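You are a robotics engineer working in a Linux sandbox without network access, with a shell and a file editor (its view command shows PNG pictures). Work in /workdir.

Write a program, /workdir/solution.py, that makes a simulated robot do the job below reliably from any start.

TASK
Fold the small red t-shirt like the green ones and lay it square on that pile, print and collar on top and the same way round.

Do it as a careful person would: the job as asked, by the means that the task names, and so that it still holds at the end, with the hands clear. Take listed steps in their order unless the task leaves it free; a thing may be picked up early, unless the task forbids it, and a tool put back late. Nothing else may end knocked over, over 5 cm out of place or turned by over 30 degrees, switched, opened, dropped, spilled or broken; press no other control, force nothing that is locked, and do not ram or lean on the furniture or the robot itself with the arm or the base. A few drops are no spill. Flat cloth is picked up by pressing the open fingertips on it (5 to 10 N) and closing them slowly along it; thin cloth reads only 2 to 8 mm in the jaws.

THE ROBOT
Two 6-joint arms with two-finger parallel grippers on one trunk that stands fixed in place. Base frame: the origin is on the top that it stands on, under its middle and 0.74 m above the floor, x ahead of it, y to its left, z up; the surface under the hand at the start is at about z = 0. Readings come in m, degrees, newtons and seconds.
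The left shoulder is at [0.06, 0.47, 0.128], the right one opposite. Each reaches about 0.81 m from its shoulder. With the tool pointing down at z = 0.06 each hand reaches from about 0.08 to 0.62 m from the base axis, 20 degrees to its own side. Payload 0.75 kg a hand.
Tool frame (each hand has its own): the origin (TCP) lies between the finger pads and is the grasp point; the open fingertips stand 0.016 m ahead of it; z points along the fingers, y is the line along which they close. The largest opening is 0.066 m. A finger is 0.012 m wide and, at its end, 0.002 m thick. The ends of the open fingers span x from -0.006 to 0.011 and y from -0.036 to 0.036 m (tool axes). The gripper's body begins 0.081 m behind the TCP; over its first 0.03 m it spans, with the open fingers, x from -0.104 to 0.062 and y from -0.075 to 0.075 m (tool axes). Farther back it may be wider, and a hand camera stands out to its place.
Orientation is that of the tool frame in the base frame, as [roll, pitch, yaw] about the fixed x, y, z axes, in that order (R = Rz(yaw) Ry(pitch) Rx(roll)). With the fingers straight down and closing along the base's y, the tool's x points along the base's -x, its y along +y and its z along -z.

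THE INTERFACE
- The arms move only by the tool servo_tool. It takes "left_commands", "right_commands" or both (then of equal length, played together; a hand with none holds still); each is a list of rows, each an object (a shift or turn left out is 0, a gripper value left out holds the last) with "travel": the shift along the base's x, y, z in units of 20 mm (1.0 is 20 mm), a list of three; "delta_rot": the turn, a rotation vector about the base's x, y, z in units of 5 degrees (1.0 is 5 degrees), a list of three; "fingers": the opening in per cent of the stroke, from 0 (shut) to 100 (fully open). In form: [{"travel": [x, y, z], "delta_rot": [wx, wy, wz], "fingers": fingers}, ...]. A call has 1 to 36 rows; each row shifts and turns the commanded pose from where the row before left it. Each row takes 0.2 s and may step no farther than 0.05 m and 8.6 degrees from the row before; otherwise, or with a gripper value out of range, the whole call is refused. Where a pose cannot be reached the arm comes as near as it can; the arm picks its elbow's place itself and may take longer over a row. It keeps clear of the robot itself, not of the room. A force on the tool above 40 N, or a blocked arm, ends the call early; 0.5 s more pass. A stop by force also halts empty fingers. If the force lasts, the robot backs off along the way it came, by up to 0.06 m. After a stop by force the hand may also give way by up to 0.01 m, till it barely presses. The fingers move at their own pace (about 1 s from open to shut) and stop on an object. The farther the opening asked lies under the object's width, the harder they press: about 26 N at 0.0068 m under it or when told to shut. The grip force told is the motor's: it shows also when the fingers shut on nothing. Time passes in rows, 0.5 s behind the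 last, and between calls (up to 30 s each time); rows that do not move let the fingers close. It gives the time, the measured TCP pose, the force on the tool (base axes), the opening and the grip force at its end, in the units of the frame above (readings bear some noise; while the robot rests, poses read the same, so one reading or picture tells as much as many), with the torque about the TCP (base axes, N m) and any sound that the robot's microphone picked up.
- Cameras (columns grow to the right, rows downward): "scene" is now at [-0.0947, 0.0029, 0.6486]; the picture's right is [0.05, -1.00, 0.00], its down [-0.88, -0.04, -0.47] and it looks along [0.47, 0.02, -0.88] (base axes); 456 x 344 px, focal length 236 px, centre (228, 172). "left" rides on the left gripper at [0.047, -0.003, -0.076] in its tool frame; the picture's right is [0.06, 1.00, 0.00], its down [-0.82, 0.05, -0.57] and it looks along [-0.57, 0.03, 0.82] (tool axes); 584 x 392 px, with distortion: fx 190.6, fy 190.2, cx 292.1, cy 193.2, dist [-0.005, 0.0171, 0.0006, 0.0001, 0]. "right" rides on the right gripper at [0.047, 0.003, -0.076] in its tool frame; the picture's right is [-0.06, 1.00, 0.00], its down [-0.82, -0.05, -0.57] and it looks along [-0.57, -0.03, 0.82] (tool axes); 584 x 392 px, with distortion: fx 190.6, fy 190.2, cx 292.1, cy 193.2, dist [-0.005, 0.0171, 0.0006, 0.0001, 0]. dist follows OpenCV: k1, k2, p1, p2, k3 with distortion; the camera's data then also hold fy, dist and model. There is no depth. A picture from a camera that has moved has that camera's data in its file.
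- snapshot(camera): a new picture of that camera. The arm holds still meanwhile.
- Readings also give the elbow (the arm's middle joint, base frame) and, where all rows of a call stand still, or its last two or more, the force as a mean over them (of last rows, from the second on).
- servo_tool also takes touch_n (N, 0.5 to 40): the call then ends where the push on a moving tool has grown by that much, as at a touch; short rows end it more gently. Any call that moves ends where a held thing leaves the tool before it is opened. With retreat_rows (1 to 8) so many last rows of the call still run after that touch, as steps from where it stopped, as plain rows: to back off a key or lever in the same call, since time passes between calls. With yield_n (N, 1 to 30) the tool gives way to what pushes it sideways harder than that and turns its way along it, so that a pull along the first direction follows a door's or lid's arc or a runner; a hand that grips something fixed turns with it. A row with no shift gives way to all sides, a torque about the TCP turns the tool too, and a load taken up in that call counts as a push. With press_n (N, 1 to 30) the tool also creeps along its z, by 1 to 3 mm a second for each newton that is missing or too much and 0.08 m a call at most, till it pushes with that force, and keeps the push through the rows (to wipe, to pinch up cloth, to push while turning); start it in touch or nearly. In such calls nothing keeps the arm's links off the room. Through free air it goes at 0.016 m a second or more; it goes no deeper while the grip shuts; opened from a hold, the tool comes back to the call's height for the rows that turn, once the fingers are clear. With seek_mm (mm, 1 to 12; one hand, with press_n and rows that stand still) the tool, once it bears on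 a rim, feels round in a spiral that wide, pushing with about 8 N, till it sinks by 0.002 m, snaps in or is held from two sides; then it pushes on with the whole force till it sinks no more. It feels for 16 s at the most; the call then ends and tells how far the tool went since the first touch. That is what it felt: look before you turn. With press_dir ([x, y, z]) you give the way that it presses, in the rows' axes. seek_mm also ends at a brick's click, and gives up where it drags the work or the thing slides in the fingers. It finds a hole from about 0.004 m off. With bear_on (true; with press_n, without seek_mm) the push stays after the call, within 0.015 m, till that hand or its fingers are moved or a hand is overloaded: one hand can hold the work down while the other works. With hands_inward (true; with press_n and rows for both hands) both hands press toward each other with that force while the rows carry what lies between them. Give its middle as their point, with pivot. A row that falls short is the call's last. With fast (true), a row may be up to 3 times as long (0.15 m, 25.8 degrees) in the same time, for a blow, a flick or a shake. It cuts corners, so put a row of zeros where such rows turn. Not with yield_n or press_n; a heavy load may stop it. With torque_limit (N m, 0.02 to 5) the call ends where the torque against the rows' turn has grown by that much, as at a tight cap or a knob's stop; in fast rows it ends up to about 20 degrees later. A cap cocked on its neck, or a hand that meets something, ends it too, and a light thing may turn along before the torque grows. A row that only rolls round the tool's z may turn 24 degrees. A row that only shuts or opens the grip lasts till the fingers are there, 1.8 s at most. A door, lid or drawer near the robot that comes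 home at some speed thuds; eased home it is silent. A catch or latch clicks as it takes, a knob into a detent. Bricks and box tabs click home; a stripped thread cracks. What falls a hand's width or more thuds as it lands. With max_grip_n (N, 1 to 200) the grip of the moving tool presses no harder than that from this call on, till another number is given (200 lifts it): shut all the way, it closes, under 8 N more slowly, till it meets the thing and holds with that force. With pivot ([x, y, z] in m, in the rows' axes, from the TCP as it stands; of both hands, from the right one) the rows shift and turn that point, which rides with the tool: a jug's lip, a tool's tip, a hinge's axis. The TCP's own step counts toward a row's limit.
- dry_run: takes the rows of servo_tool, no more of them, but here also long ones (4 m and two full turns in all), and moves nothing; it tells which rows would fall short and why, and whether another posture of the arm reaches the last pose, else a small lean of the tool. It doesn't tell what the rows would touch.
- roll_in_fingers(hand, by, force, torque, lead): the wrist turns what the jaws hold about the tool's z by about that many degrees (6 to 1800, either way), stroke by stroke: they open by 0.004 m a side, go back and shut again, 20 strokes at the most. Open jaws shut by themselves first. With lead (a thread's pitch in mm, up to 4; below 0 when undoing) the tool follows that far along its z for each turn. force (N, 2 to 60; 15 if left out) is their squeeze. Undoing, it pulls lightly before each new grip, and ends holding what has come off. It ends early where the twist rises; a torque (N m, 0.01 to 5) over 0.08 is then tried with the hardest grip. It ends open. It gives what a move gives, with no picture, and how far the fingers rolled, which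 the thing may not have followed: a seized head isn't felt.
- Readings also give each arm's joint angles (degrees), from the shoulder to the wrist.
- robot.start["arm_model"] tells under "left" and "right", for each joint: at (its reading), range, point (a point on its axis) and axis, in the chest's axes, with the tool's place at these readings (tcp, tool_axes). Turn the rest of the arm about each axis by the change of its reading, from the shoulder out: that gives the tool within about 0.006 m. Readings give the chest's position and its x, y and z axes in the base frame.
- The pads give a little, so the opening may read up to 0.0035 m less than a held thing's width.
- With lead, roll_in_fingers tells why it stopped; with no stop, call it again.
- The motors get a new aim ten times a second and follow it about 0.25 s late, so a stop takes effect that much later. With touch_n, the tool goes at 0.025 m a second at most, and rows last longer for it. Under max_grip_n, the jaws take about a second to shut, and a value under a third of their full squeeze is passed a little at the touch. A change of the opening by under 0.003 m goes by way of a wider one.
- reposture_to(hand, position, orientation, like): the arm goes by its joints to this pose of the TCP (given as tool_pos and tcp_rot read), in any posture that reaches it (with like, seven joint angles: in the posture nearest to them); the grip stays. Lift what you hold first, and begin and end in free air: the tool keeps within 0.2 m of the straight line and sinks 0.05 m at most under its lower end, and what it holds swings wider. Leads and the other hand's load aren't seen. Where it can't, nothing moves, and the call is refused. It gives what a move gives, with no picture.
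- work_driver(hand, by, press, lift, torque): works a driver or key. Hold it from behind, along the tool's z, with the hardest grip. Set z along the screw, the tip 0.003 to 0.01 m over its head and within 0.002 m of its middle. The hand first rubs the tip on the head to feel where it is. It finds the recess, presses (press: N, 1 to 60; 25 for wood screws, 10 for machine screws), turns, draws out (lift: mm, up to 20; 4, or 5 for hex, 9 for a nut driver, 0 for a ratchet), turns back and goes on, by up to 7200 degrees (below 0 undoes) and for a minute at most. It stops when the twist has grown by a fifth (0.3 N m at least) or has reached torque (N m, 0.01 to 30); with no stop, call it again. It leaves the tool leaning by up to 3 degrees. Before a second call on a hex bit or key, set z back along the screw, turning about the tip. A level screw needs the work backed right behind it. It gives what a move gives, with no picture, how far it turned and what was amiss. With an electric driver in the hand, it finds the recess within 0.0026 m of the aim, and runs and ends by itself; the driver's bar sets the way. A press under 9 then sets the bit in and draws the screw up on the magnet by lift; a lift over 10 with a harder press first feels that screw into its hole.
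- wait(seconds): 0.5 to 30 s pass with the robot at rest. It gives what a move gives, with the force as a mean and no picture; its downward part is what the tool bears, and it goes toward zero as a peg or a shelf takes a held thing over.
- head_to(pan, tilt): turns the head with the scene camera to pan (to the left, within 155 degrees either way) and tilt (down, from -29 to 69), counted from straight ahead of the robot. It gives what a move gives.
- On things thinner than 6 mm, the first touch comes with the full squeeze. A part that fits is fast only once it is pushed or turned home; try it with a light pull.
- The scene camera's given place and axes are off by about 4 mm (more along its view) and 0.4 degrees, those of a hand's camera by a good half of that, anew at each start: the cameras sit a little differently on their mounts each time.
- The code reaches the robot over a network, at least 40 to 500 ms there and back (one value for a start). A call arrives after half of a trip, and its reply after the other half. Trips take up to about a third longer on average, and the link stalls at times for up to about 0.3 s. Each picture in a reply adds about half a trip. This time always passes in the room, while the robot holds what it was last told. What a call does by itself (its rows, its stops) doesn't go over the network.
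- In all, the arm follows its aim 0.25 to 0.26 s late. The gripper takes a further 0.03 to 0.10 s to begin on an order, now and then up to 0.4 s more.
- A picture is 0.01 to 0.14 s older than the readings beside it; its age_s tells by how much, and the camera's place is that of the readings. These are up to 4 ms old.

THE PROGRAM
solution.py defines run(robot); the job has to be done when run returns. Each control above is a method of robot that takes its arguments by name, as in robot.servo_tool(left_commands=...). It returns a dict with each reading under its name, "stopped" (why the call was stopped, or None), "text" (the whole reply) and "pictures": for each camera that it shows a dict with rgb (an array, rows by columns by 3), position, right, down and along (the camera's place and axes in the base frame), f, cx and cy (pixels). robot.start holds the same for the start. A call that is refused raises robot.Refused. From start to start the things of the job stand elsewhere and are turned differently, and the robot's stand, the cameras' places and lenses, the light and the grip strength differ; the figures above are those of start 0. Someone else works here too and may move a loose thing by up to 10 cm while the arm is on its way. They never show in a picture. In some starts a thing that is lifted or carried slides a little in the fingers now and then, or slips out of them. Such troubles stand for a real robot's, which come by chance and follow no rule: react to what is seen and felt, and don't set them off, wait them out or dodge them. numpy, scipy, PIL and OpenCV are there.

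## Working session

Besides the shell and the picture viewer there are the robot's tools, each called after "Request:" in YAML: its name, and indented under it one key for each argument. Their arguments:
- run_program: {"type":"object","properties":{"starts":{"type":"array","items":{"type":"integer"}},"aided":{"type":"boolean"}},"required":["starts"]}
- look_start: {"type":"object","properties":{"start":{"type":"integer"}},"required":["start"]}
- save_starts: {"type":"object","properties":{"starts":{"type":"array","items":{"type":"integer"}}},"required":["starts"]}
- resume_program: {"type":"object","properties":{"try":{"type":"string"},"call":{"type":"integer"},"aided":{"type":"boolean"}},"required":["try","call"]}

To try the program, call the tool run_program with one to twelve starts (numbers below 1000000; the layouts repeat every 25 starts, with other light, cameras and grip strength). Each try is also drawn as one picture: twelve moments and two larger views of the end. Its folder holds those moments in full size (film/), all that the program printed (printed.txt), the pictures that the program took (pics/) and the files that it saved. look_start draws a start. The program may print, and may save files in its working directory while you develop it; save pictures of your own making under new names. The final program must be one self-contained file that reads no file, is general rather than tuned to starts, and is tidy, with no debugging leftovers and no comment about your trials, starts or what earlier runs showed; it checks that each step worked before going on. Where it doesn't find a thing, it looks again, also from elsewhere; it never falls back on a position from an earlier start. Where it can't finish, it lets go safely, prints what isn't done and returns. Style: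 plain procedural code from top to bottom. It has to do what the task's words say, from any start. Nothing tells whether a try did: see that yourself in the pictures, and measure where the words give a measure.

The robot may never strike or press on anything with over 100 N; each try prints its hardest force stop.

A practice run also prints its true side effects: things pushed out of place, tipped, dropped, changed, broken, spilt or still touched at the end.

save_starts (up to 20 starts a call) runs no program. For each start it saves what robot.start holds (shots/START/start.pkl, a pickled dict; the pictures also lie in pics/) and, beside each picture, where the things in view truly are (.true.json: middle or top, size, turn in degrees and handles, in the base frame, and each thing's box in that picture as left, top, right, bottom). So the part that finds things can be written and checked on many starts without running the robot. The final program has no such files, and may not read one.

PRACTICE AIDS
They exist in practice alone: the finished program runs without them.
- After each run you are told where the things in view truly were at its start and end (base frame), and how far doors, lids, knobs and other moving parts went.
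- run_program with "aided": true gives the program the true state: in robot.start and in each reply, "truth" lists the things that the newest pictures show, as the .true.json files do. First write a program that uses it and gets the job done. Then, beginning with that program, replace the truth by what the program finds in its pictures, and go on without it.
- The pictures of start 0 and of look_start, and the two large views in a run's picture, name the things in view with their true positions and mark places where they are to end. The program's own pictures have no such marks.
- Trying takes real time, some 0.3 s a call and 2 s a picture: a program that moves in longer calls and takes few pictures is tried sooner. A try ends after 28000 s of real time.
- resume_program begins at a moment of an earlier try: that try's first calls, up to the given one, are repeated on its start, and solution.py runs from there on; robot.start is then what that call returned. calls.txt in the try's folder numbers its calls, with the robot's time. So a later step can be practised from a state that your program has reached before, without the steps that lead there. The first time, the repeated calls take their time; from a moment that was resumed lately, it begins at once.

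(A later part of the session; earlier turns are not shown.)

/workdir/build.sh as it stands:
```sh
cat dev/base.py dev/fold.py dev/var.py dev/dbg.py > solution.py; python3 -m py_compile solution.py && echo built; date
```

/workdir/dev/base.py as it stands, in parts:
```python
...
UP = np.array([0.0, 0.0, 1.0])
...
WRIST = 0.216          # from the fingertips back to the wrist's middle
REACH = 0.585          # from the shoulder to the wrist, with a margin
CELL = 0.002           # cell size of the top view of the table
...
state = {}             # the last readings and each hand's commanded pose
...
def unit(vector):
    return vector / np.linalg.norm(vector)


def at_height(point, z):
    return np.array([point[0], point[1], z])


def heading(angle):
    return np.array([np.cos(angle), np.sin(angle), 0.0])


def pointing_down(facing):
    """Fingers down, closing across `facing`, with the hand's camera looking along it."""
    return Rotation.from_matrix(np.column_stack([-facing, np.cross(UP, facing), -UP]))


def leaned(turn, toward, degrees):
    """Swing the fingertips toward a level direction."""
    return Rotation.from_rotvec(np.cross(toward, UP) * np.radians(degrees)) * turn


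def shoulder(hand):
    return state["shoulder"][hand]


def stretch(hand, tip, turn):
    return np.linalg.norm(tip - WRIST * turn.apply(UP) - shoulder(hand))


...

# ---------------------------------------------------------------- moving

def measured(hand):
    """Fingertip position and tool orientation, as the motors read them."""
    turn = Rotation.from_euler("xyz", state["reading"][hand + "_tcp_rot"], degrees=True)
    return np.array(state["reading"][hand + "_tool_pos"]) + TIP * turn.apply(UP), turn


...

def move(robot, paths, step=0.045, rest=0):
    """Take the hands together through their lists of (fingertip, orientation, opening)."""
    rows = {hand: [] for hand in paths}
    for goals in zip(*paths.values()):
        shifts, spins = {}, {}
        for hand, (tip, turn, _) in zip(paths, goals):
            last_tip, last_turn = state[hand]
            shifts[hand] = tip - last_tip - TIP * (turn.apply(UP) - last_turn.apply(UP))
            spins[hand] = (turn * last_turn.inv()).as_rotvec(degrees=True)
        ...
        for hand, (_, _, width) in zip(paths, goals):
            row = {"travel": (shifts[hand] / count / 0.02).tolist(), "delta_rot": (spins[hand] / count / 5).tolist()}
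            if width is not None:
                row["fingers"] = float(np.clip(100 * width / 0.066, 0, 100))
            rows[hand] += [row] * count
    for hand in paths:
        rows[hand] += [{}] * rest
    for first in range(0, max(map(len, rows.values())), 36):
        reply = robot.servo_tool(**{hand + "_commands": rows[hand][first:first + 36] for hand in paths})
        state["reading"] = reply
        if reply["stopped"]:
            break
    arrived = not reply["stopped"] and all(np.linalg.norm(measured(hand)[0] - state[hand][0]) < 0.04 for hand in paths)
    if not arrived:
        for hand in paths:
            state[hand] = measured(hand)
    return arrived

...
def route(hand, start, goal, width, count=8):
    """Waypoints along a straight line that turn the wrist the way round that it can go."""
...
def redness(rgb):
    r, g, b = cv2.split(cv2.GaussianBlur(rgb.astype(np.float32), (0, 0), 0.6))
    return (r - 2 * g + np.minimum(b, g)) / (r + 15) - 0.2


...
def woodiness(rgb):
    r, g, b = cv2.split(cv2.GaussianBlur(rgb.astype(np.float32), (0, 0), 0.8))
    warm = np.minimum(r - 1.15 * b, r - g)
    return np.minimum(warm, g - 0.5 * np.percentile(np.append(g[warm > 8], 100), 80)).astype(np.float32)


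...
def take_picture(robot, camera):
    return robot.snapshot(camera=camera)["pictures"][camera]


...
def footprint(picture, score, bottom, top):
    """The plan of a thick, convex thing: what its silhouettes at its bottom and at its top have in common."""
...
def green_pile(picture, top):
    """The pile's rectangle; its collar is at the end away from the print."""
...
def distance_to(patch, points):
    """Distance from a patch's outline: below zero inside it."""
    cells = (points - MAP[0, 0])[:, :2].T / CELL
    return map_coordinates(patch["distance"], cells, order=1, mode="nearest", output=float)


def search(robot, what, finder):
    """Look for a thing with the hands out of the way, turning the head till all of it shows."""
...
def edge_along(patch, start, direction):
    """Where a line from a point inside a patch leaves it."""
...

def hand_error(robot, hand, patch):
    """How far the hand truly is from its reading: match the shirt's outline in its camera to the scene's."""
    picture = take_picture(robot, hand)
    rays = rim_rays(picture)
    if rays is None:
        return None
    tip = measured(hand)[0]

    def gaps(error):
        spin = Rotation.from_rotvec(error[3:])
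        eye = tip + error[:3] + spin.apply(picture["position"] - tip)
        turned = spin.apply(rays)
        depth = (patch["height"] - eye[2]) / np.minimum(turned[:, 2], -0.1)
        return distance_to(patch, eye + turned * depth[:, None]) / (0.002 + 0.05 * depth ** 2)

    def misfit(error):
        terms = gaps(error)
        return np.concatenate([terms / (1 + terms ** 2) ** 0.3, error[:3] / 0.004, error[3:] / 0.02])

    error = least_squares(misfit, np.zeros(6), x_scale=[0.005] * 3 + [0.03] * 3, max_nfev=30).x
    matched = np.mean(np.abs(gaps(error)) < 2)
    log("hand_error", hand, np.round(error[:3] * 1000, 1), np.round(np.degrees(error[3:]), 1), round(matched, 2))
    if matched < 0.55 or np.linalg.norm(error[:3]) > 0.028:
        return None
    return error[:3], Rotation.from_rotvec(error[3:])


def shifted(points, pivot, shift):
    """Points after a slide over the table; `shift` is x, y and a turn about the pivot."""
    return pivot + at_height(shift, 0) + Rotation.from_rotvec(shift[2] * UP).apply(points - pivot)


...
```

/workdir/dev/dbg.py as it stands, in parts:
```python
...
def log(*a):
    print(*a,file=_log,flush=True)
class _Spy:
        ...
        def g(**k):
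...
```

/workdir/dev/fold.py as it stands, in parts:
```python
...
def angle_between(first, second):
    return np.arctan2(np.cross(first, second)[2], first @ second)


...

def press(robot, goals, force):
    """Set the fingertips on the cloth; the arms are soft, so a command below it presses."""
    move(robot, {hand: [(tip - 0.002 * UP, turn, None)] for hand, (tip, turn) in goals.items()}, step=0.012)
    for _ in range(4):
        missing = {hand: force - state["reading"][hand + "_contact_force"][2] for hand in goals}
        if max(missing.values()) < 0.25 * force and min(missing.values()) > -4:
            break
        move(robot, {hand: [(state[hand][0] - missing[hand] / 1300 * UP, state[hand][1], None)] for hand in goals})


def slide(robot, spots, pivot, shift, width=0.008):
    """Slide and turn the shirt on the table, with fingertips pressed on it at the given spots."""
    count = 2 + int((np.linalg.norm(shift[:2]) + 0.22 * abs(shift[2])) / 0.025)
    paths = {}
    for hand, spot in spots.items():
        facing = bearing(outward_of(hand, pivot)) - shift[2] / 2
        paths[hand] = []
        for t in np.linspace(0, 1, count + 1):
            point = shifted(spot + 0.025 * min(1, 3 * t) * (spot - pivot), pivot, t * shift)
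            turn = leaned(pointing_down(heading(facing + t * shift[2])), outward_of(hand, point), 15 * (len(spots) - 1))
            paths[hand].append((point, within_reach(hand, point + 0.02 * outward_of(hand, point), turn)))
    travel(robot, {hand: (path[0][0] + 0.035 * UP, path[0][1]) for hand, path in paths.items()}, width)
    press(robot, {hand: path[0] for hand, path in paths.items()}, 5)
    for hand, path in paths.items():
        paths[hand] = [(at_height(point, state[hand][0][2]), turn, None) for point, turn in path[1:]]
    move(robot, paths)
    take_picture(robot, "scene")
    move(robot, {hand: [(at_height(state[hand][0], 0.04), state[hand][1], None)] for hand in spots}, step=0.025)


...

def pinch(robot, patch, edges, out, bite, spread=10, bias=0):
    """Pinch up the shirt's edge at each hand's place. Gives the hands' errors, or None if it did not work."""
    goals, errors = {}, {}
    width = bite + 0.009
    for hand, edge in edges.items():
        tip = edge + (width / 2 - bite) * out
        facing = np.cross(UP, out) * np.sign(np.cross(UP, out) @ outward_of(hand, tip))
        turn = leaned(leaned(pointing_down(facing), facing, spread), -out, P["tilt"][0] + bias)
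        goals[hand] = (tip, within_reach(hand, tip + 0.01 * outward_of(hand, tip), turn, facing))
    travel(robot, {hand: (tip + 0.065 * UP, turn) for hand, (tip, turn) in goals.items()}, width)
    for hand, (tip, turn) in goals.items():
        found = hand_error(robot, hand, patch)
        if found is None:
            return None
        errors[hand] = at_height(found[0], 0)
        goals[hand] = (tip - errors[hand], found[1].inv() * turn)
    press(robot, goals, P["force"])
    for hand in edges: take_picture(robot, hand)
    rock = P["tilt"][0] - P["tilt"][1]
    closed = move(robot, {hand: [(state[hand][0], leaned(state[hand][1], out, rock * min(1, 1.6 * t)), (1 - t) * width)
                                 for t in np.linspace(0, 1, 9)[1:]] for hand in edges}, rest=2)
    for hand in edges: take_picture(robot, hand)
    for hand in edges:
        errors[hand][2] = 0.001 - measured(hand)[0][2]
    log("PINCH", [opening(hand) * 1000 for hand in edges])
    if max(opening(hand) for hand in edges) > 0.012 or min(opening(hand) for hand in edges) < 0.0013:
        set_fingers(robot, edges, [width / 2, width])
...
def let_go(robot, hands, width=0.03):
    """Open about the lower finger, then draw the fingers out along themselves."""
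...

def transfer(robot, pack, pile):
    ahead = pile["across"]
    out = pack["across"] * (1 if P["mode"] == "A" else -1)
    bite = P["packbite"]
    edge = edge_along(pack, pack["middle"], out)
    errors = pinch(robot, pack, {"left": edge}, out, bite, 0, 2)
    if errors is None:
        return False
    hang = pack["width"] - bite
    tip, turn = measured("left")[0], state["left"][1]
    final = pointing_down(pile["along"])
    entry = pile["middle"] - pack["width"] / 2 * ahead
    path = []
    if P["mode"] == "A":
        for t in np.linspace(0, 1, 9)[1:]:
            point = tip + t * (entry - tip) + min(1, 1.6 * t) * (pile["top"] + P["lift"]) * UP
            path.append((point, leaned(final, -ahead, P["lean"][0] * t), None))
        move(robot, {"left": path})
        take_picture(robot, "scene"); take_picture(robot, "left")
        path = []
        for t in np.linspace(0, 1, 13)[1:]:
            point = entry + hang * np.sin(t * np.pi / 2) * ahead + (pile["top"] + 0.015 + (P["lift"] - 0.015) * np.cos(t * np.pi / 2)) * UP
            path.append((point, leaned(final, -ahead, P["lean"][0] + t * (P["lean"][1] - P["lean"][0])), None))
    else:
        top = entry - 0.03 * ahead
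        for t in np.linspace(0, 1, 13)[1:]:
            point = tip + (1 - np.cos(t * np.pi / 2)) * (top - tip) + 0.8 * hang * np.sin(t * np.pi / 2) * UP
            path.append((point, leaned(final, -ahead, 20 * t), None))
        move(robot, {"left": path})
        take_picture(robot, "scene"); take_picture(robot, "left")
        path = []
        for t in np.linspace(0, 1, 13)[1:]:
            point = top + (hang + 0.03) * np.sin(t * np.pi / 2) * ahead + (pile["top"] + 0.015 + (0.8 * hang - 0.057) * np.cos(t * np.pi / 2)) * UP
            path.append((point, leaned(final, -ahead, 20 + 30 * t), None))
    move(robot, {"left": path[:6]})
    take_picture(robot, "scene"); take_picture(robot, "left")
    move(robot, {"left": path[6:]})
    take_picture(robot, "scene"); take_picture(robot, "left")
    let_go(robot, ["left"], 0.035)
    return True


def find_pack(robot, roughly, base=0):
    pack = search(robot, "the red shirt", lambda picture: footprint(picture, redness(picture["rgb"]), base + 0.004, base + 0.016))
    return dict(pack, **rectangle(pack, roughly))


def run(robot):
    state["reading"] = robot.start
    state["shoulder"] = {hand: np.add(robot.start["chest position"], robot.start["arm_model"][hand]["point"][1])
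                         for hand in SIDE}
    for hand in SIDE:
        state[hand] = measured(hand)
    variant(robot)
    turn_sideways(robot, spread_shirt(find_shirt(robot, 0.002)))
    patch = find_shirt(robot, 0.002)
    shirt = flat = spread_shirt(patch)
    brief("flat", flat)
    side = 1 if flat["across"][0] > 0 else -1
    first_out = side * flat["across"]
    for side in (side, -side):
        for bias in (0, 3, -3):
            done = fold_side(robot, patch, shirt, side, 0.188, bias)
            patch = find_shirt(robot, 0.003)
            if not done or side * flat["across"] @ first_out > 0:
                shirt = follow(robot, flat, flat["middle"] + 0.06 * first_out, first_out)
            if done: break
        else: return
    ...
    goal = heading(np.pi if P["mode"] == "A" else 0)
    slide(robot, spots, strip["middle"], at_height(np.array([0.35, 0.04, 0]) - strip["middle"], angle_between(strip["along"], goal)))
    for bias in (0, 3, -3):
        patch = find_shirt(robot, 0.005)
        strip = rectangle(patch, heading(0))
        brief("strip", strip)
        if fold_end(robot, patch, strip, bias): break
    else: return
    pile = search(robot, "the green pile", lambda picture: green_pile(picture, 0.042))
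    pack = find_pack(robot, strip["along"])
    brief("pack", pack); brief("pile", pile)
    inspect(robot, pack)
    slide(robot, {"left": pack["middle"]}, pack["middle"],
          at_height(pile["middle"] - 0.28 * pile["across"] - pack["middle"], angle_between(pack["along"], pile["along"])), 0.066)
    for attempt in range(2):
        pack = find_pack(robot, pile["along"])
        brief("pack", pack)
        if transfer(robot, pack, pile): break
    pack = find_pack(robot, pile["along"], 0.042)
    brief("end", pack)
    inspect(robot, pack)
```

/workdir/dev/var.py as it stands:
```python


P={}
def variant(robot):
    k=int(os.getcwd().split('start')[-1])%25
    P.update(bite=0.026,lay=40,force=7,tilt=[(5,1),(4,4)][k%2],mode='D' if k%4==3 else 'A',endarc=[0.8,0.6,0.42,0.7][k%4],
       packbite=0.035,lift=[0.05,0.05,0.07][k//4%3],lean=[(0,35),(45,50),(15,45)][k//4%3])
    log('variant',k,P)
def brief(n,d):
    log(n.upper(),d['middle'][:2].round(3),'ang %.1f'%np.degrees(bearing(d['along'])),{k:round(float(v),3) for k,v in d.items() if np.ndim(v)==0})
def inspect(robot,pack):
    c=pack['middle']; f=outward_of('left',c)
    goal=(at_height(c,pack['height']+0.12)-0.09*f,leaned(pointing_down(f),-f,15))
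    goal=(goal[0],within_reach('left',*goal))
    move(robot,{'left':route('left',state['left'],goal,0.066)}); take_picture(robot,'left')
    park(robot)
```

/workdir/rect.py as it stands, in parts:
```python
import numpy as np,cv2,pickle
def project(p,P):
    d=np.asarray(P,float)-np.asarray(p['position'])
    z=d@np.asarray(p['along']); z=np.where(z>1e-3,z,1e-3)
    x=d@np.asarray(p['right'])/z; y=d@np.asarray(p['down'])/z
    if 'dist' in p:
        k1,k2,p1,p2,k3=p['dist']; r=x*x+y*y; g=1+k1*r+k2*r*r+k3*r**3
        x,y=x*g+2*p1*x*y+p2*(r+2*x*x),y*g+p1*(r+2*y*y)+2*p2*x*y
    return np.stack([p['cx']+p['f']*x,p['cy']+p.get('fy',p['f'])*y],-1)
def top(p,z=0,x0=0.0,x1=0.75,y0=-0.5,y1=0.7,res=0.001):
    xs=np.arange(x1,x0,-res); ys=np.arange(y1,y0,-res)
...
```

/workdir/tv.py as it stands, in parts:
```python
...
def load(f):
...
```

View /workdir/pics/m.png

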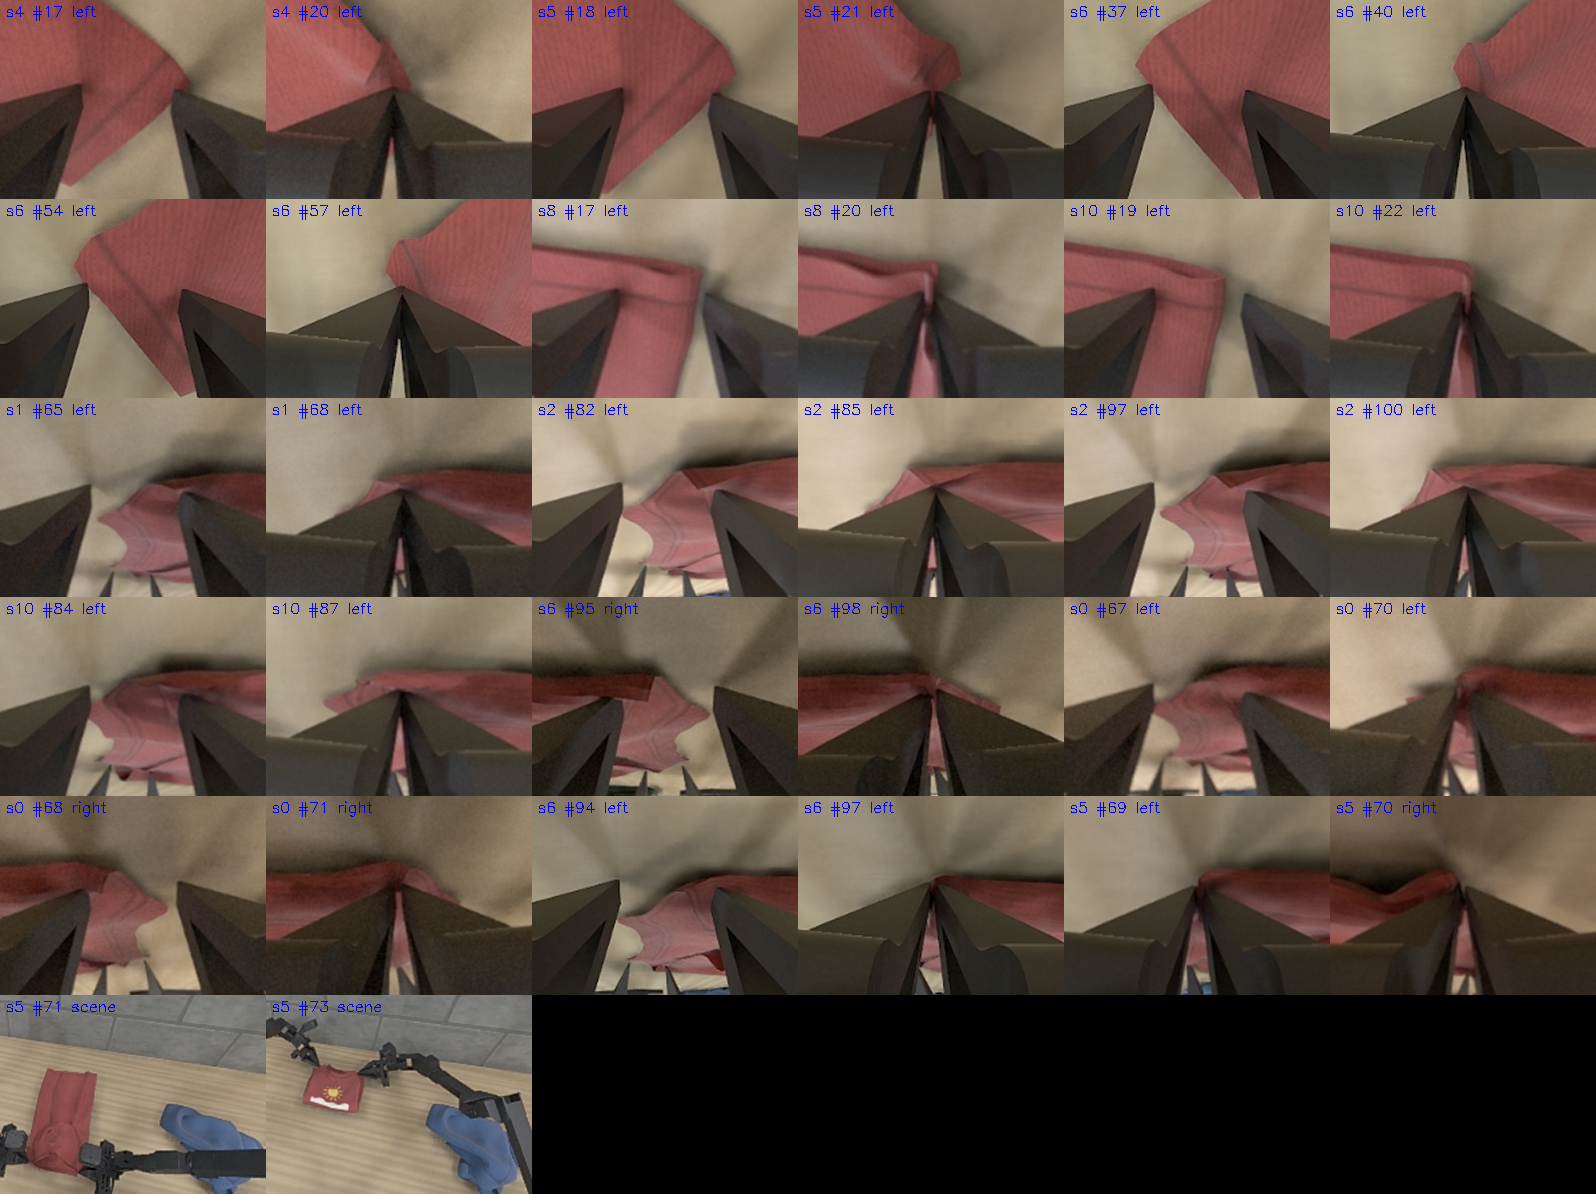

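```bash
cd /workdir && python3 - <<'E'
b=open('dev/base.py').read()
i=b.index("def stretch("); j=b.index("# ---------------------------------------------------------------- moving")
b=b[:i]+'''def reachable(hand, tip, turn):
    """Whether the arm takes this pose with both its elbow and its wrist well short of straight."""
    fingers = turn.apply(UP)
    arm = tip - WRIST * fingers - shoulder(hand)
    stretch = np.linalg.norm(arm)
    if not 0.17 < stretch < ARM - 0.02:
        return False
    forearm_slope = np.arccos(stretch / ARM) - np.arcsin(arm[2] / stretch)
    return fingers @ (np.sin(forearm_slope) * unit(at_height(arm, 0)) + np.cos(forearm_slope) * UP) < -0.25


def within_reach(hand, tip, turn, toward=None):
    """Lean the tool, along its arm's direction unless told another, as little as the arm needs."""
    if toward is None:
        toward = unit(at_height(tip - shoulder(hand), 0))
    for degrees in sorted(range(-60, 61), key=abs):
        if reachable(hand, tip, leaned(turn, toward, degrees)):
            return leaned(turn, toward, degrees)
    raise RuntimeError("the shirt is out of reach")


'''+b[j:]
b=b.replace("REACH = 0.585          # from the shoulder to the wrist, with a margin","ARM = 0.606            # from the shoulder to the wrist, stretched out")
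b=b.replace('''    warm = np.minimum(r - 1.15 * b, r - g)
    return np.minimum(warm, g - 0.5 * np.percentile(np.append(g[warm > 8], 100), 80)).astype(np.float32)
''','''    warm = (r > 1.15 * b) & (r > g) & (redness(rgb) < 0)
    warm &= g > 0.5 * np.percentile(np.append(g[warm], 100), 80)
    blueness = b / (r + 1)
    return (warm & (np.abs(blueness / np.median(np.append(blueness[warm], 0.6)) - 1) < 0.27)).astype(np.float32) - 0.5
''')
b=b.replace("def move(robot, paths, step=0.045, rest=0):","def move(robot, paths, step=0.045, rest=0, **options):")
b=b.replace("""for hand in paths})
        state["reading"] = reply""","""for hand in paths}, **options)
        state["reading"] = reply""")
open('dev/base.py','w').write(b)
s=open('dev/fold.py').read()
s=s.replace('''    variant(robot)
    turn_sideways''','''    variant(robot)
    if robot.start["clock"] < 1: fold(robot)
    finish(robot)


def fold(robot):
    turn_sideways''')
s=s.replace('''    pile = search(robot, "the green pile", lambda picture: green_pile(picture, 0.042))
    pack = find_pack(robot, strip["along"])
''','''

def finish(robot):
    pile = search(robot, "the green pile", lambda picture: green_pile(picture, 0.042))
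    pack = find_pack(robot, heading(0))
    if pack["length"] > 0.27: return
''')
s=s.replace('''    inspect(robot, pack)
    slide(robot, {"left"''','''    if abs(np.linalg.norm(pile["middle"] - pack["middle"]) - 0.28) > 0.02 or abs(angle_between(pack["along"], pile["along"])) > 0.1: slide(robot, {"left"''')
s=s.replace('out, bite, 0, 2)','out, bite, 0, 12)')
open('dev/fold.py','w').write(s)
E
sed -i 's/k=int(os.getcwd().split(.start.)\[-1\])%25/k=int(__import__("re").findall(r"start(\\d+)",os.getcwd())[-1])%25/' dev/var.py; sh build.sh
cat > t6.py <<'E'
# re-run hand_error offline on hover pictures: t6.py run start:scene:call
import sys,pickle,numpy as np,cv2
src=open('dev/base.py').read()+open('dev/fold.py').read(); log=print; exec(src)
class Rb:
    def snapshot(s,camera): return {'pictures':{camera:s.p}}
for a in sys.argv[2:]:
    k,sc,c=map(int,a.split(':')); d={r[0]:r for r in pickle.load(open(f'runs/{sys.argv[1]}_start{k}/rec.pkl','rb'))}
    p=d[sc][2]; pack=footprint(p,redness(p['rgb']),0.004,0.016); rb=Rb(); rb.p=d[c][2]; state['reading']=d[c][3]
    hand_error(rb,d[c][1],pack)
E
python3 t6.py 007 6:118:120 6:122:124 5:90:92
```

```text
built
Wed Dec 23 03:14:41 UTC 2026
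hand_error left [ -2.8  -0.6 -12.4] [ 1.8 -5.  -3.3] 0.99
hand_error left [ -2.7  -0.7 -12.9] [ 1.8 -5.  -3.1] 0.98
hand_error left [ -4.   -7.2 -12. ] [ 1.3 -4.6 -3.3] 0.89
```

Request:
resume_program:
  try: "007_start6"
  call: 117
  aided: true

```text
start 6: the program ran to its end; ended at 227 s after 28 calls; force stops 0; side effects: none; picture: runs/008_start6/film.png
truly, at the start (base frame, m): small red t-shirt middle [0.414, -0.04, 0.002], its own corners (two of the hem, then the upper outer ends) [[0.219, -0.248, 0.002], [0.155, 0.079, 0.002], [0.478, 0.23, 0.003], [0.575, -0.265, 0.003]], the middle of its top edge [0.613, -0.001, 0.002], 100% lying open; folded green t-shirt middle [0.316, 0.422, 0.031], turned -94.0 degrees; folded green t-shirt middle [0.326, 0.421, 0.01], turned -97.0 degrees
truly, at the end (base frame, m): small red t-shirt middle [0.302, 0.388, 0.053], its own corners (two of the hem, then the upper outer ends) [[0.382, 0.402, 0.051], [0.4, 0.338, 0.054], [0.289, 0.422, 0.046], [0.319, 0.351, 0.055]], the middle of its top edge [0.403, 0.4, 0.054], 24% lying open; folded green t-shirt middle [0.317, 0.426, 0.031], turned -95.0 degrees; folded green t-shirt middle [0.326, 0.421, 0.01], turned -97.0 degrees; blue work shorts middle [0.325, -0.528, 0.027], its own corners (two of the hem, then the upper outer ends) [[0.363, -0.485, 0.002], [0.236, -0.49, 0.001], [0.296, -0.487, 0.013], [0.325, -0.439, 0.001]], the middle of its top edge [0.184, -0.504, 0.034], 24% lying open; brown sample box right back ear middle [0.351, 0.679, 0.002], turned to 0.0 degrees (shut 90.0, open 0.0); brown sample box right lid wing middle [0.448, 0.69, 0.002], turned to 0.0 degrees (shut 90.0, open 0.0); brown sample box right side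 middle [0.253, 0.679, 0.002], turned to 0.0 degrees (shut 90.0, open 0.0)
truly, parts that move: brown sample box right back ear turns from 90 (shut) to 0 (open) degrees: 0 at the start, 0 to 0 on the way, 0 at the end; brown sample box right lid wing turns from 90 (shut) to 0 (open) degrees: 0 at the start, 0 to 0 on the way, 0 at the end; brown sample box right side turns from 90 (shut) to 0 (open) degrees: 0 at the start, 0 to 0 on the way, 0 at the end; brown sample box right front ear turns from 90 (shut) to 0 (open) degrees: -0 at the start, -0 to -0 on the way, -0 at the end; brown sample box back wall turns from 90 (shut) to 0 (open) degrees: -0 at the start, -0 to -0 on the way, -0 at the end; brown sample box lid turns from 90 (shut) to 0 (open) degrees: 0 at the start, 0 to 0 on the way, 0 at the end; brown sample box front wall turns from 90 (shut) to 0 (open) degrees: -0 at the start, -0 to -0 on the way, -0 at the end; brown sample box inner wall turns from 90 (shut) to 0 (open) degrees: -0 at the start, -0 to -0 on the way, -0 at the end
```

```bash
cd /workdir; cut -c1-130 runs/008_start6/log.txt | grep -v "snapshot.*left"; python3 rv.py 5 008 box=0,0.6,0,0.8,0 6:10,13,16,19,-1 crop=60,240,125,260 6:12,15,18,21,22,23,24,25
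```

```text
/workdir/runs/008_start6
variant 6 {'bite': 0.026, 'lay': 40, 'force': 7, 'tilt': (5, 1), 'mode': 'A', 'endarc': 0.42, 'packbite': 0.035, 'lift': 0.05, 'le
#1 snapshot t=None real=619 scene
#2 snapshot t=None real=620 scene
PACK [0.295 0.146] ang -5.1 {'height': 0.01, 'length': 0.207, 'width': 0.192}
PILE [0.313 0.426] ang -4.7 {'height': 0.022, 'length': 0.208, 'width': 0.174, 'top': 0.042}
#3 snapshot t=None real=621 scene
PACK [0.295 0.146] ang -5.2 {'height': 0.01, 'length': 0.207, 'width': 0.192}
#4 servo_tool t=197.1 real=624 | l n=10 tip [304 233  68] lag [2 3 3] F [0.3, -0.2, 1.7] w 43.7
hand_error left [ -2.4  -2.  -13.4] [ 1.6 -5.7 -2.8] 0.96
#6 servo_tool t=199.5 real=632 | l n=6 tip [304 232   8] lag [-1  1 10] F [-10.4, 9.3, 26.7] w 43.7
#7 servo_tool t=200.5 real=638 | l n=1 tip [301 235   8] lag [-3  4 -5] F [-1.1, 0.4, -1.8] w 43.7
#8 servo_tool t=201.4 real=644 | l n=1 tip [302 234   8] lag [-2  3  1] F [-1.8, 2.9, 4.3] w 43.8
#9 servo_tool t=202.4 real=651 | l n=1 tip [302 234   8] lag [-2  3  3] F [-5.6, 5.6, 16.1] w 44.0
#10 servo_tool t=203.4 real=657 | l n=1 tip [302 234   8] lag [-2  3 -4] F [-0.3, -0.5, 1.3] w 43.5
#12 servo_tool t=207.4 real=690 | l n=10 tip [303 234  10] lag [-2  3 -2] F [-1.9, -0.2, 1.2] w 4.1
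PINCH [4.1000000000000005]
#14 servo_tool t=210.3 real=718 | l n=9 tip [305 333  91] lag [ 0  3 -1] F [0.0, 0.1, 0.9] w 3.8
#15 snapshot t=None real=721 scene
#17 servo_tool t=213.2 real=744 | l n=6 tip [311 440  82] lag [-3 -1  0] F [-1.9, -1.4, -0.9] w 3.6
#18 snapshot t=None real=747 scene
#20 servo_tool t=215.9 real=771 | l n=6 tip [316 485  57] lag [-2 -2  0] F [-2.2, -2.3, 0.4] w 3.6
#21 snapshot t=None real=774 scene
#23 servo_tool t=218.8 real=794 | l n=7 tip [321 531 104] lag [-1 -2 -5] F [0.0, -0.4, -1.7] w 35.6
#24 servo_tool t=221.5 real=796 | l n=9 tip [379 420 296] lag [-1  0 -4] F [-3.2, 0.8, -3.0] w 35.6 | r n=9 tip [ 381 -421  301] l
#25 snapshot t=None real=797 scene
END [0.31  0.393] ang 3.4 {'height': 0.052, 'length': 0.192, 'width': 0.205}
#26 servo_tool t=224.3 real=800 | l n=8 tip [226 421 173] lag [2 2 1] F [2.3, -0.3, 0.9] w 65.9
#28 servo_tool t=227.3 real=804 | l n=9 tip [381 423 296] lag [ 1  3 -4] F [-3.7, -0.2, -3.6] w 65.9 | r n=9 tip [ 380 -421  300] 
```

```bash
cd /workdir && python3 rv.py 5 008 box=0,0.6,0,0.8,0 6:11,13,16,19,22 crop=60,240,125,260 6:15,18,21,25,27
```

```text
(no output)
```

View /workdir/pics/m.png

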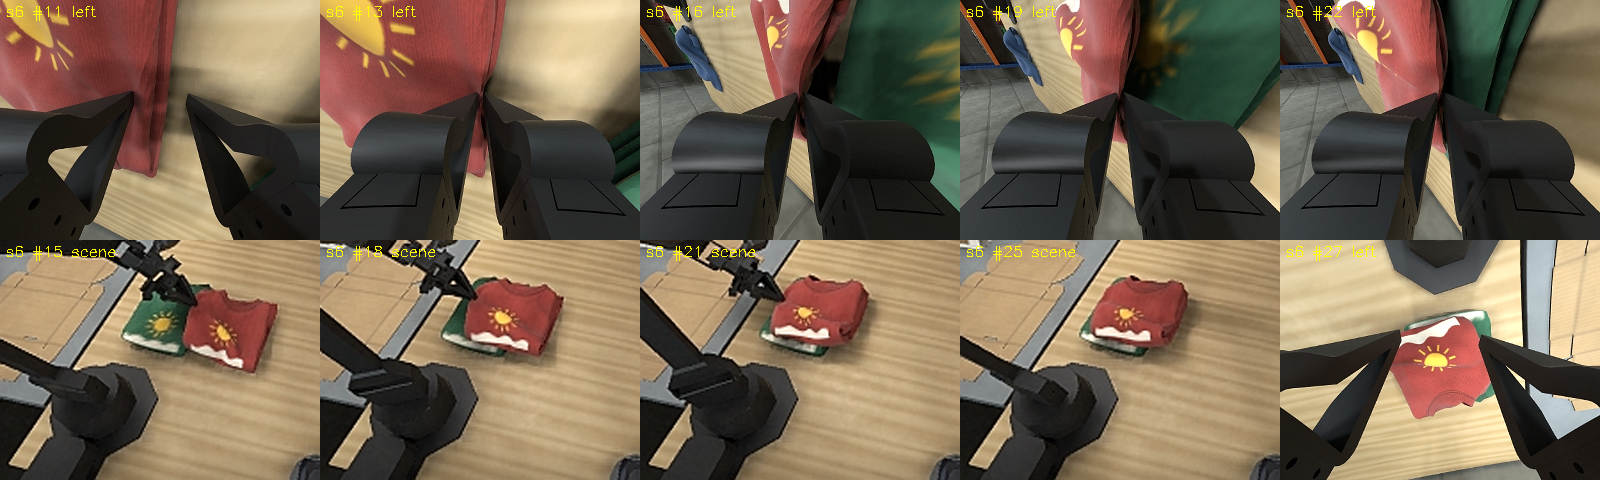

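```bash
cd /workdir && python3 rv.py 3 008 box=0,0.6,0,0.8,0 crop=125,245,130,220 6:15,18,21,25,16,27
```

```text
(no output)
```

View /workdir/pics/m.png

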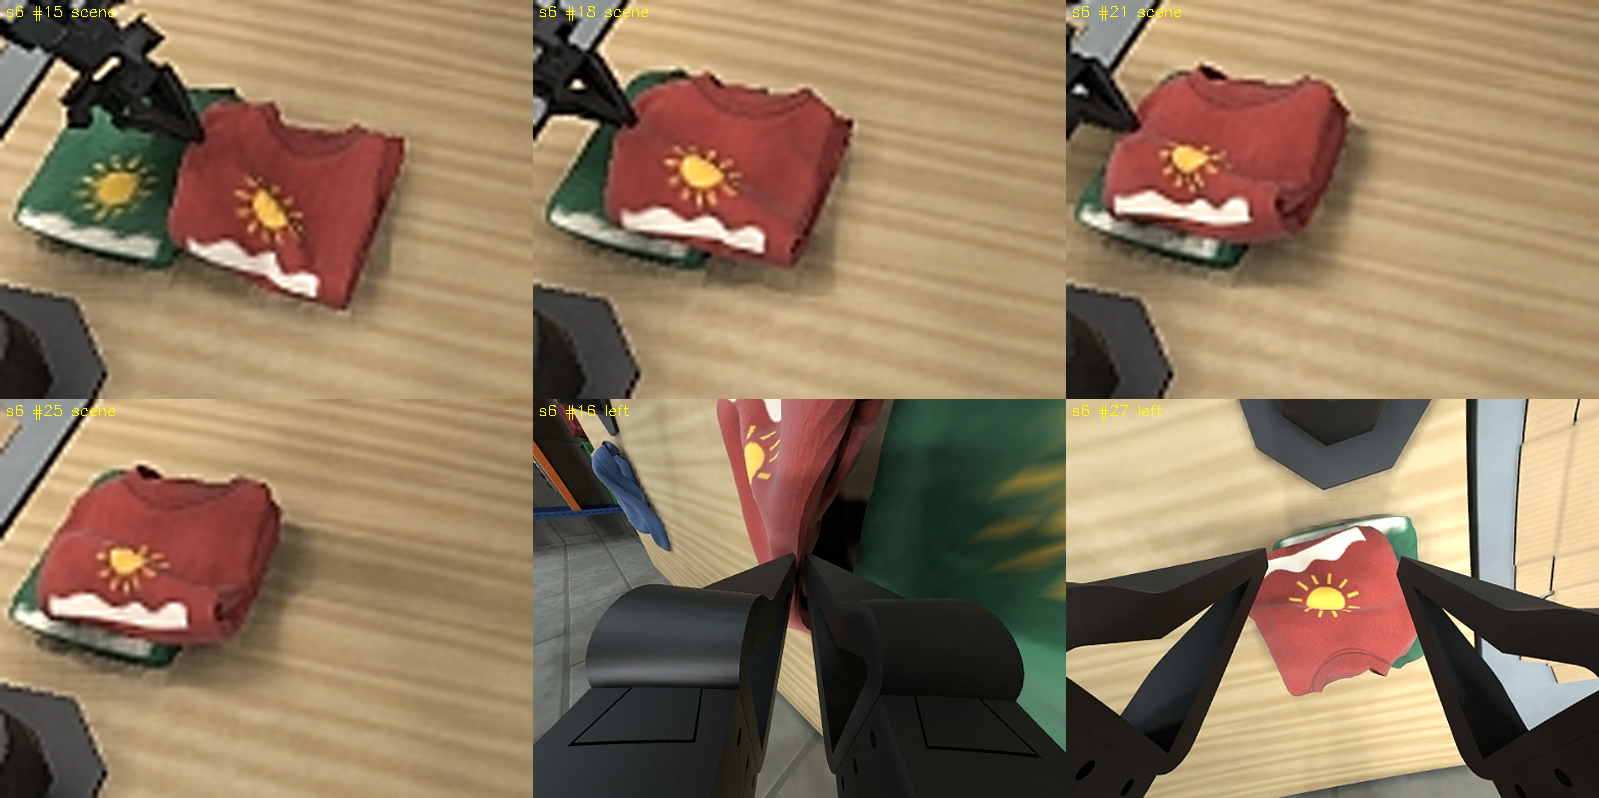

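```bash
cd /workdir && python3 - <<'E'
s=open('dev/fold.py').read()
i=s.index("def transfer("); j=s.index("def find_pack")
s=s[:i]+'''def transfer(robot, pack, pile):
    u, v = P["grip"][0] * pack["length"] / 2, P["grip"][1] * pack["width"] / 2
    out = unit(u * pack["along"] + v * pack["across"])
    ahead = unit(u * pile["along"] + v * pile["across"])
    bite = P["packbite"]
    edge = edge_along(pack, pack["middle"], out)
    errors = pinch(robot, pack, {"left": edge}, out, bite, 0, (14, 4))
    if errors is None:
        return False
    inner = (edge - pack["middle"]) @ out - bite + 0.005
    hang = inner + np.hypot(u, v)
    tip, turn = measured("left")[0], state["left"][1]
    upright = pointing_down(unit(at_height(turn.apply([-1, 0, 0]), 0)))
    path = []
    for t in np.linspace(0, 1, 13)[1:]:
        point = tip - hang * t ** 1.3 * P["peel"] * out + (hang + 0.02) * t * UP
        path.append((point, within_reach("left", point, upright), None))
    move(robot, {"left": path})
    take_picture(robot, "scene"); take_picture(robot, "left"); watch(robot)
    final = Rotation.from_rotvec(angle_between(out, ahead) * UP) * upright
    end = pile["middle"] + inner * ahead + (pile["top"] + 0.012) * UP
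    start = end - (hang + 0.03) * ahead + (hang + 0.01) * UP
    high = (at_height(state["left"][0], start[2]), upright)
    move(robot, {"left": route("left", state["left"], high, None, 2) + route("left", high, (start, final), None, 14)})
    take_picture(robot, "scene"); take_picture(robot, "left"); watch(robot)
    path = []
    for t in np.linspace(0, 1, 16)[1:]:
        point = start + t * (end - start) + P["bulge"] * np.sin(t * np.pi) * ahead
        path.append((point, within_reach("left", point, leaned(final, -ahead, P["lean"] * t)), None))
    for part in (path[:6], path[6:11], path[11:]):
        move(robot, {"left": part})
        take_picture(robot, "scene"); watch(robot)
    take_picture(robot, "left")
    let_go(robot, ["left"], 0.035)
    return True


'''+s[j:]
i=s.index("def press("); j=s.index("def slide(")
s=s[:i]+'''def press(robot, goals, force):
    """Set the fingertips on the cloth; the arms are soft, the more so the farther out, and a command below it presses."""
    move(robot, {hand: [(tip + 0.005 * UP, turn, None)] for hand, (tip, turn) in goals.items()}, step=0.015)
    for _ in range(7):
        missing = {hand: force - state["reading"][hand + "_contact_force"][2] for hand in goals}
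        if max(missing.values()) < 0.25 * force:
            return
        paths = {}
        for hand in goals:
            tip, turn = state[hand]
            softness = np.sum(at_height(tip - shoulder(hand), 0) ** 2) / 330
            paths[hand] = [(tip - (missing[hand] > 0.25 * force) * np.clip(missing[hand] * softness, 0.001, 0.005) * UP, turn, None)]
        move(robot, paths)


'''+s[j:]
s=s.replace("def pinch(robot, patch, edges, out, bite, spread=10, bias=0):","def pinch(robot, patch, edges, out, bite, spread, tilt):")
s=s.replace('P["tilt"][0] + bias','tilt[0]').replace('P["tilt"][0] - P["tilt"][1]','tilt[0] - tilt[1]')
s=s.replace("found = hand_error(robot, hand, patch)","found = hand_error(robot, hand, patch, edges[hand])")
open('dev/fold.py','w').write(s)
b=open('dev/base.py').read()
b=b.replace("def hand_error(robot, hand, patch):","def hand_error(robot, hand, patch, spot):")
i=b.index("    def gaps(error):"); j=b.index("def shifted(")
b=b[:i]+'''    def rim(error):
        spin = Rotation.from_rotvec(error[3:])
        eye = tip + error[:3] + spin.apply(picture["position"] - tip)
        turned = spin.apply(rays)
        depth = (patch["height"] - eye[2]) / np.minimum(turned[:, 2], -0.1)
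        return eye + turned * depth[:, None], 0.002 + 0.05 * depth ** 2

    def misfit(error):
        points, blur = rim(error)
        terms = distance_to(patch, points) / blur
        return np.concatenate([terms / (1 + terms ** 2) ** 0.3, error[:3] / 0.004, error[3:] / 0.02])

    error = least_squares(misfit, np.zeros(6), x_scale=[0.005] * 3 + [0.03] * 3, max_nfev=30).x
    points, blur = rim(error)
    matched = np.mean(np.abs(distance_to(patch, points)) < 2 * blur)
    near = points[(np.linalg.norm(points - spot, axis=1) < 0.05) & (np.abs(distance_to(patch, points)) < 0.015)]
    local = least_squares(lambda shift: np.append(distance_to(patch, near + at_height(shift, 0)), shift), [0.0, 0.0],
                          x_scale=0.005, max_nfev=10).x
    log("hand_error", hand, np.round(error[:3] * 1000, 1), np.round(np.degrees(error[3:]), 1), round(matched, 2), len(near), np.round(local * 1000, 1))
    if matched < 0.55 or np.linalg.norm(error[:3]) > 0.028:
        return None
    return error[:3] + at_height(local, 0), Rotation.from_rotvec(error[3:])


'''+b[j:]
open('dev/base.py','w').write(b)
v=open('dev/var.py').read()
v=v.replace("    log('variant'","""    n=int(os.getcwd().split('/')[-1][:3])
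    P.update([dict(grip=(-1,1),packbite=0.045,peel=0.95,bulge=0.02,lean=30),dict(grip=(-1,-1),packbite=0.045,peel=1.1,bulge=0.03,lean=35),dict(grip=(-1,0),packbite=0.04,peel=1.2,bulge=0.015,lean=20)][n%3])
    log('variant'""")
v+='''def watch(robot):
    if not P.get('w'):
        P['w']=1; f=heading(1.6)
        move(robot,{'right':route('right',state['right'],(np.array([0.42,-0.05,0.14]),leaned(pointing_down(f),f,42)),0.066)})
    take_picture(robot,'right')
'''
v=v.replace("0.12)-0.09*f,leaned(pointing_down(f),-f,15))","0.09)+0.06*f,leaned(pointing_down(f),-f,20))")
open('dev/var.py','w').write(v)
E
sh build.sh
```

```text
built
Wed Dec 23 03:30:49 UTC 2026
```

Request:
resume_program:
  try: "007_start6"
  call: 117

```text
start 6: the program ran to its end; ended at 245 s after 34 calls; force stops 0; side effects: none; picture: runs/009_start6/film.png
truly, at the start (base frame, m): small red t-shirt middle [0.414, -0.04, 0.002], its own corners (two of the hem, then the upper outer ends) [[0.219, -0.248, 0.002], [0.155, 0.079, 0.002], [0.478, 0.23, 0.003], [0.575, -0.265, 0.003]], the middle of its top edge [0.613, -0.001, 0.002], 100% lying open; folded green t-shirt middle [0.316, 0.422, 0.031], turned -94.0 degrees; folded green t-shirt middle [0.326, 0.421, 0.01], turned -97.0 degrees
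truly, at the end (base frame, m): small red t-shirt middle [0.35, 0.373, 0.049], its own corners (two of the hem, then the upper outer ends) [[0.426, 0.405, 0.05], [0.389, 0.269, 0.002], [0.456, 0.229, 0.007], [0.335, 0.345, 0.046]], the middle of its top edge [0.422, 0.373, 0.051], 28% lying open; folded green t-shirt middle [0.316, 0.422, 0.031], turned -94.0 degrees; folded green t-shirt middle [0.326, 0.421, 0.01], turned -97.0 degrees; blue work shorts middle [0.325, -0.528, 0.027], its own corners (two of the hem, then the upper outer ends) [[0.363, -0.485, 0.002], [0.236, -0.49, 0.001], [0.296, -0.487, 0.013], [0.325, -0.439, 0.001]], the middle of its top edge [0.184, -0.504, 0.034], 24% lying open; brown sample box right back ear middle [0.351, 0.679, 0.002], turned to 0.0 degrees (shut 90.0, open 0.0); brown sample box right lid wing middle [0.448, 0.69, 0.002], turned to 0.0 degrees (shut 90.0, open 0.0); brown sample box right side middle [0.253, 0.679, 0.002], turned to 0.0 degrees (shut 90.0, open 0.0)
truly, parts that move: brown sample box right back ear turns from 90 (shut) to 0 (open) degrees: 0 at the start, 0 to 0 on the way, 0 at the end; brown sample box right side turns from 90 (shut) to 0 (open) degrees: 0 at the start, 0 to 0 on the way, 0 at the end; brown sample box right lid wing turns from 90 (shut) to 0 (open) degrees: 0 at the start, 0 to 0 on the way, 0 at the end; brown sample box right front ear turns from 90 (shut) to 0 (open) degrees: -0 at the start, -0 to -0 on the way, -0 at the end; brown sample box back wall turns from 90 (shut) to 0 (open) degrees: -0 at the start, -0 to -0 on the way, -0 at the end; brown sample box front wall turns from 90 (shut) to 0 (open) degrees: -0 at the start, -0 to -0 on the way, -0 at the end; brown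 sample box wall top turns from 90 (shut) to 0 (open) degrees: -0 at the start, -0 to -0 on the way, -0 at the end; brown sample box lid turns from 90 (shut) to 0 (open) degrees: 0 at the start, 0 to 0 on the way, 0 at the end
```

Request:
resume_program:
  try: "007_start6"
  call: 117

```text
start 6: the program ran to its end; ended at 243 s after 34 calls; force stops 0; side effects: none; picture: runs/010_start6/film.png
truly, at the start (base frame, m): small red t-shirt middle [0.414, -0.04, 0.002], its own corners (two of the hem, then the upper outer ends) [[0.219, -0.248, 0.002], [0.155, 0.079, 0.002], [0.478, 0.23, 0.003], [0.575, -0.265, 0.003]], the middle of its top edge [0.613, -0.001, 0.002], 100% lying open; folded green t-shirt middle [0.316, 0.422, 0.031], turned -94.0 degrees; folded green t-shirt middle [0.326, 0.421, 0.01], turned -97.0 degrees
truly, at the end (base frame, m): small red t-shirt middle [0.326, 0.46, 0.047], its own corners (two of the hem, then the upper outer ends) [[0.415, 0.557, 0.008], [0.414, 0.407, 0.056], [0.333, 0.481, 0.052], [0.402, 0.604, 0.008]], the middle of its top edge [0.418, 0.423, 0.061], 32% lying open; folded green t-shirt middle [0.316, 0.422, 0.031], turned -94.0 degrees; folded green t-shirt middle [0.326, 0.421, 0.01], turned -97.0 degrees; blue work shorts middle [0.325, -0.528, 0.027], its own corners (two of the hem, then the upper outer ends) [[0.363, -0.485, 0.002], [0.236, -0.49, 0.001], [0.296, -0.487, 0.013], [0.325, -0.439, 0.001]], the middle of its top edge [0.184, -0.504, 0.034], 24% lying open; brown sample box right back ear middle [0.351, 0.679, 0.002], turned to 0.0 degrees (shut 90.0, open 0.0); brown sample box right lid wing middle [0.448, 0.69, 0.002], turned to 0.0 degrees (shut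 90.0, open 0.0); brown sample box right side middle [0.253, 0.679, 0.002], turned to 0.0 degrees (shut 90.0, open 0.0)
truly, parts that move: brown sample box right back ear turns from 90 (shut) to 0 (open) degrees: 0 at the start, 0 to 0 on the way, 0 at the end; brown sample box right side turns from 90 (shut) to 0 (open) degrees: 0 at the start, 0 to 0 on the way, 0 at the end; brown sample box right lid wing turns from 90 (shut) to 0 (open) degrees: 0 at the start, 0 to 0 on the way, 0 at the end; brown sample box lid turns from 90 (shut) to 0 (open) degrees: 0 at the start, 0 to 0 on the way, 0 at the end; brown sample box lid flap turns from 90 (shut) to 0 (open) degrees: 0 at the start, 0 to 0 on the way, 0 at the end; brown sample box back wall turns from 90 (shut) to 0 (open) degrees: -0 at the start, -0 to -0 on the way, -0 at the end; brown sample box right front ear turns from 90 (shut) to 0 (open) degrees: -0 at the start, -0 to -0 on the way, -0 at the end; brown sample box front wall turns from 90 (shut) to 0 (open) degrees: -0 at the start, -0 to -0 on the way, -0 at the end
```

Request:
resume_program:
  try: "007_start6"
  call: 117

```text
start 6: the program ran to its end; ended at 244 s after 35 calls; force stops 0; side effects: none; picture: runs/011_start6/film.png
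truly, at the start (base frame, m): small red t-shirt middle [0.414, -0.04, 0.002], its own corners (two of the hem, then the upper outer ends) [[0.219, -0.248, 0.002], [0.155, 0.079, 0.002], [0.478, 0.23, 0.003], [0.575, -0.265, 0.003]], the middle of its top edge [0.613, -0.001, 0.002], 100% lying open; folded green t-shirt middle [0.316, 0.422, 0.031], turned -94.0 degrees; folded green t-shirt middle [0.326, 0.421, 0.01], turned -97.0 degrees
truly, at the end (base frame, m): small red t-shirt middle [0.325, 0.423, 0.058], its own corners (two of the hem, then the upper outer ends) [[0.464, 0.455, 0.036], [0.431, 0.377, 0.049], [0.333, 0.459, 0.058], [0.332, 0.388, 0.057]], the middle of its top edge [0.411, 0.4, 0.058], 24% lying open; folded green t-shirt middle [0.316, 0.422, 0.031], turned -94.0 degrees; folded green t-shirt middle [0.326, 0.421, 0.01], turned -97.0 degrees; blue work shorts middle [0.325, -0.528, 0.027], its own corners (two of the hem, then the upper outer ends) [[0.363, -0.485, 0.002], [0.236, -0.49, 0.001], [0.296, -0.487, 0.013], [0.325, -0.439, 0.001]], the middle of its top edge [0.184, -0.504, 0.034], 24% lying open; brown sample box right back ear middle [0.351, 0.679, 0.002], turned to 0.0 degrees (shut 90.0, open 0.0); brown sample box right lid wing middle [0.448, 0.69, 0.002], turned to 0.0 degrees (shut 90.0, open 0.0); brown sample box right side middle [0.253, 0.679, 0.002], turned to 0.0 degrees (shut 90.0, open 0.0)
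truly, parts that move: brown sample box right back ear turns from 90 (shut) to 0 (open) degrees: 0 at the start, 0 to 0 on the way, 0 at the end; brown sample box right side turns from 90 (shut) to 0 (open) degrees: 0 at the start, 0 to 0 on the way, 0 at the end; brown sample box right lid wing turns from 90 (shut) to 0 (open) degrees: 0 at the start, 0 to 0 on the way, 0 at the end; brown sample box right front ear turns from 90 (shut) to 0 (open) degrees: -0 at the start, -0 to -0 on the way, -0 at the end; brown sample box back wall turns from 90 (shut) to 0 (open) degrees: -0 at the start, -0 to -0 on the way, -0 at the end; brown sample box lid turns from 90 (shut) to 0 (open) degrees: 0 at the start, 0 to 0 on the way, 0 at the end; brown sample box front wall turns from 90 (shut) to 0 (open) degrees: -0 at the start, -0 to -0 on the way, -0 at the end; brown sample box wall top turns from 90 (shut) to 0 (open) degrees: -0 at the start, -0 to -0 on the way, -0 at the end
```

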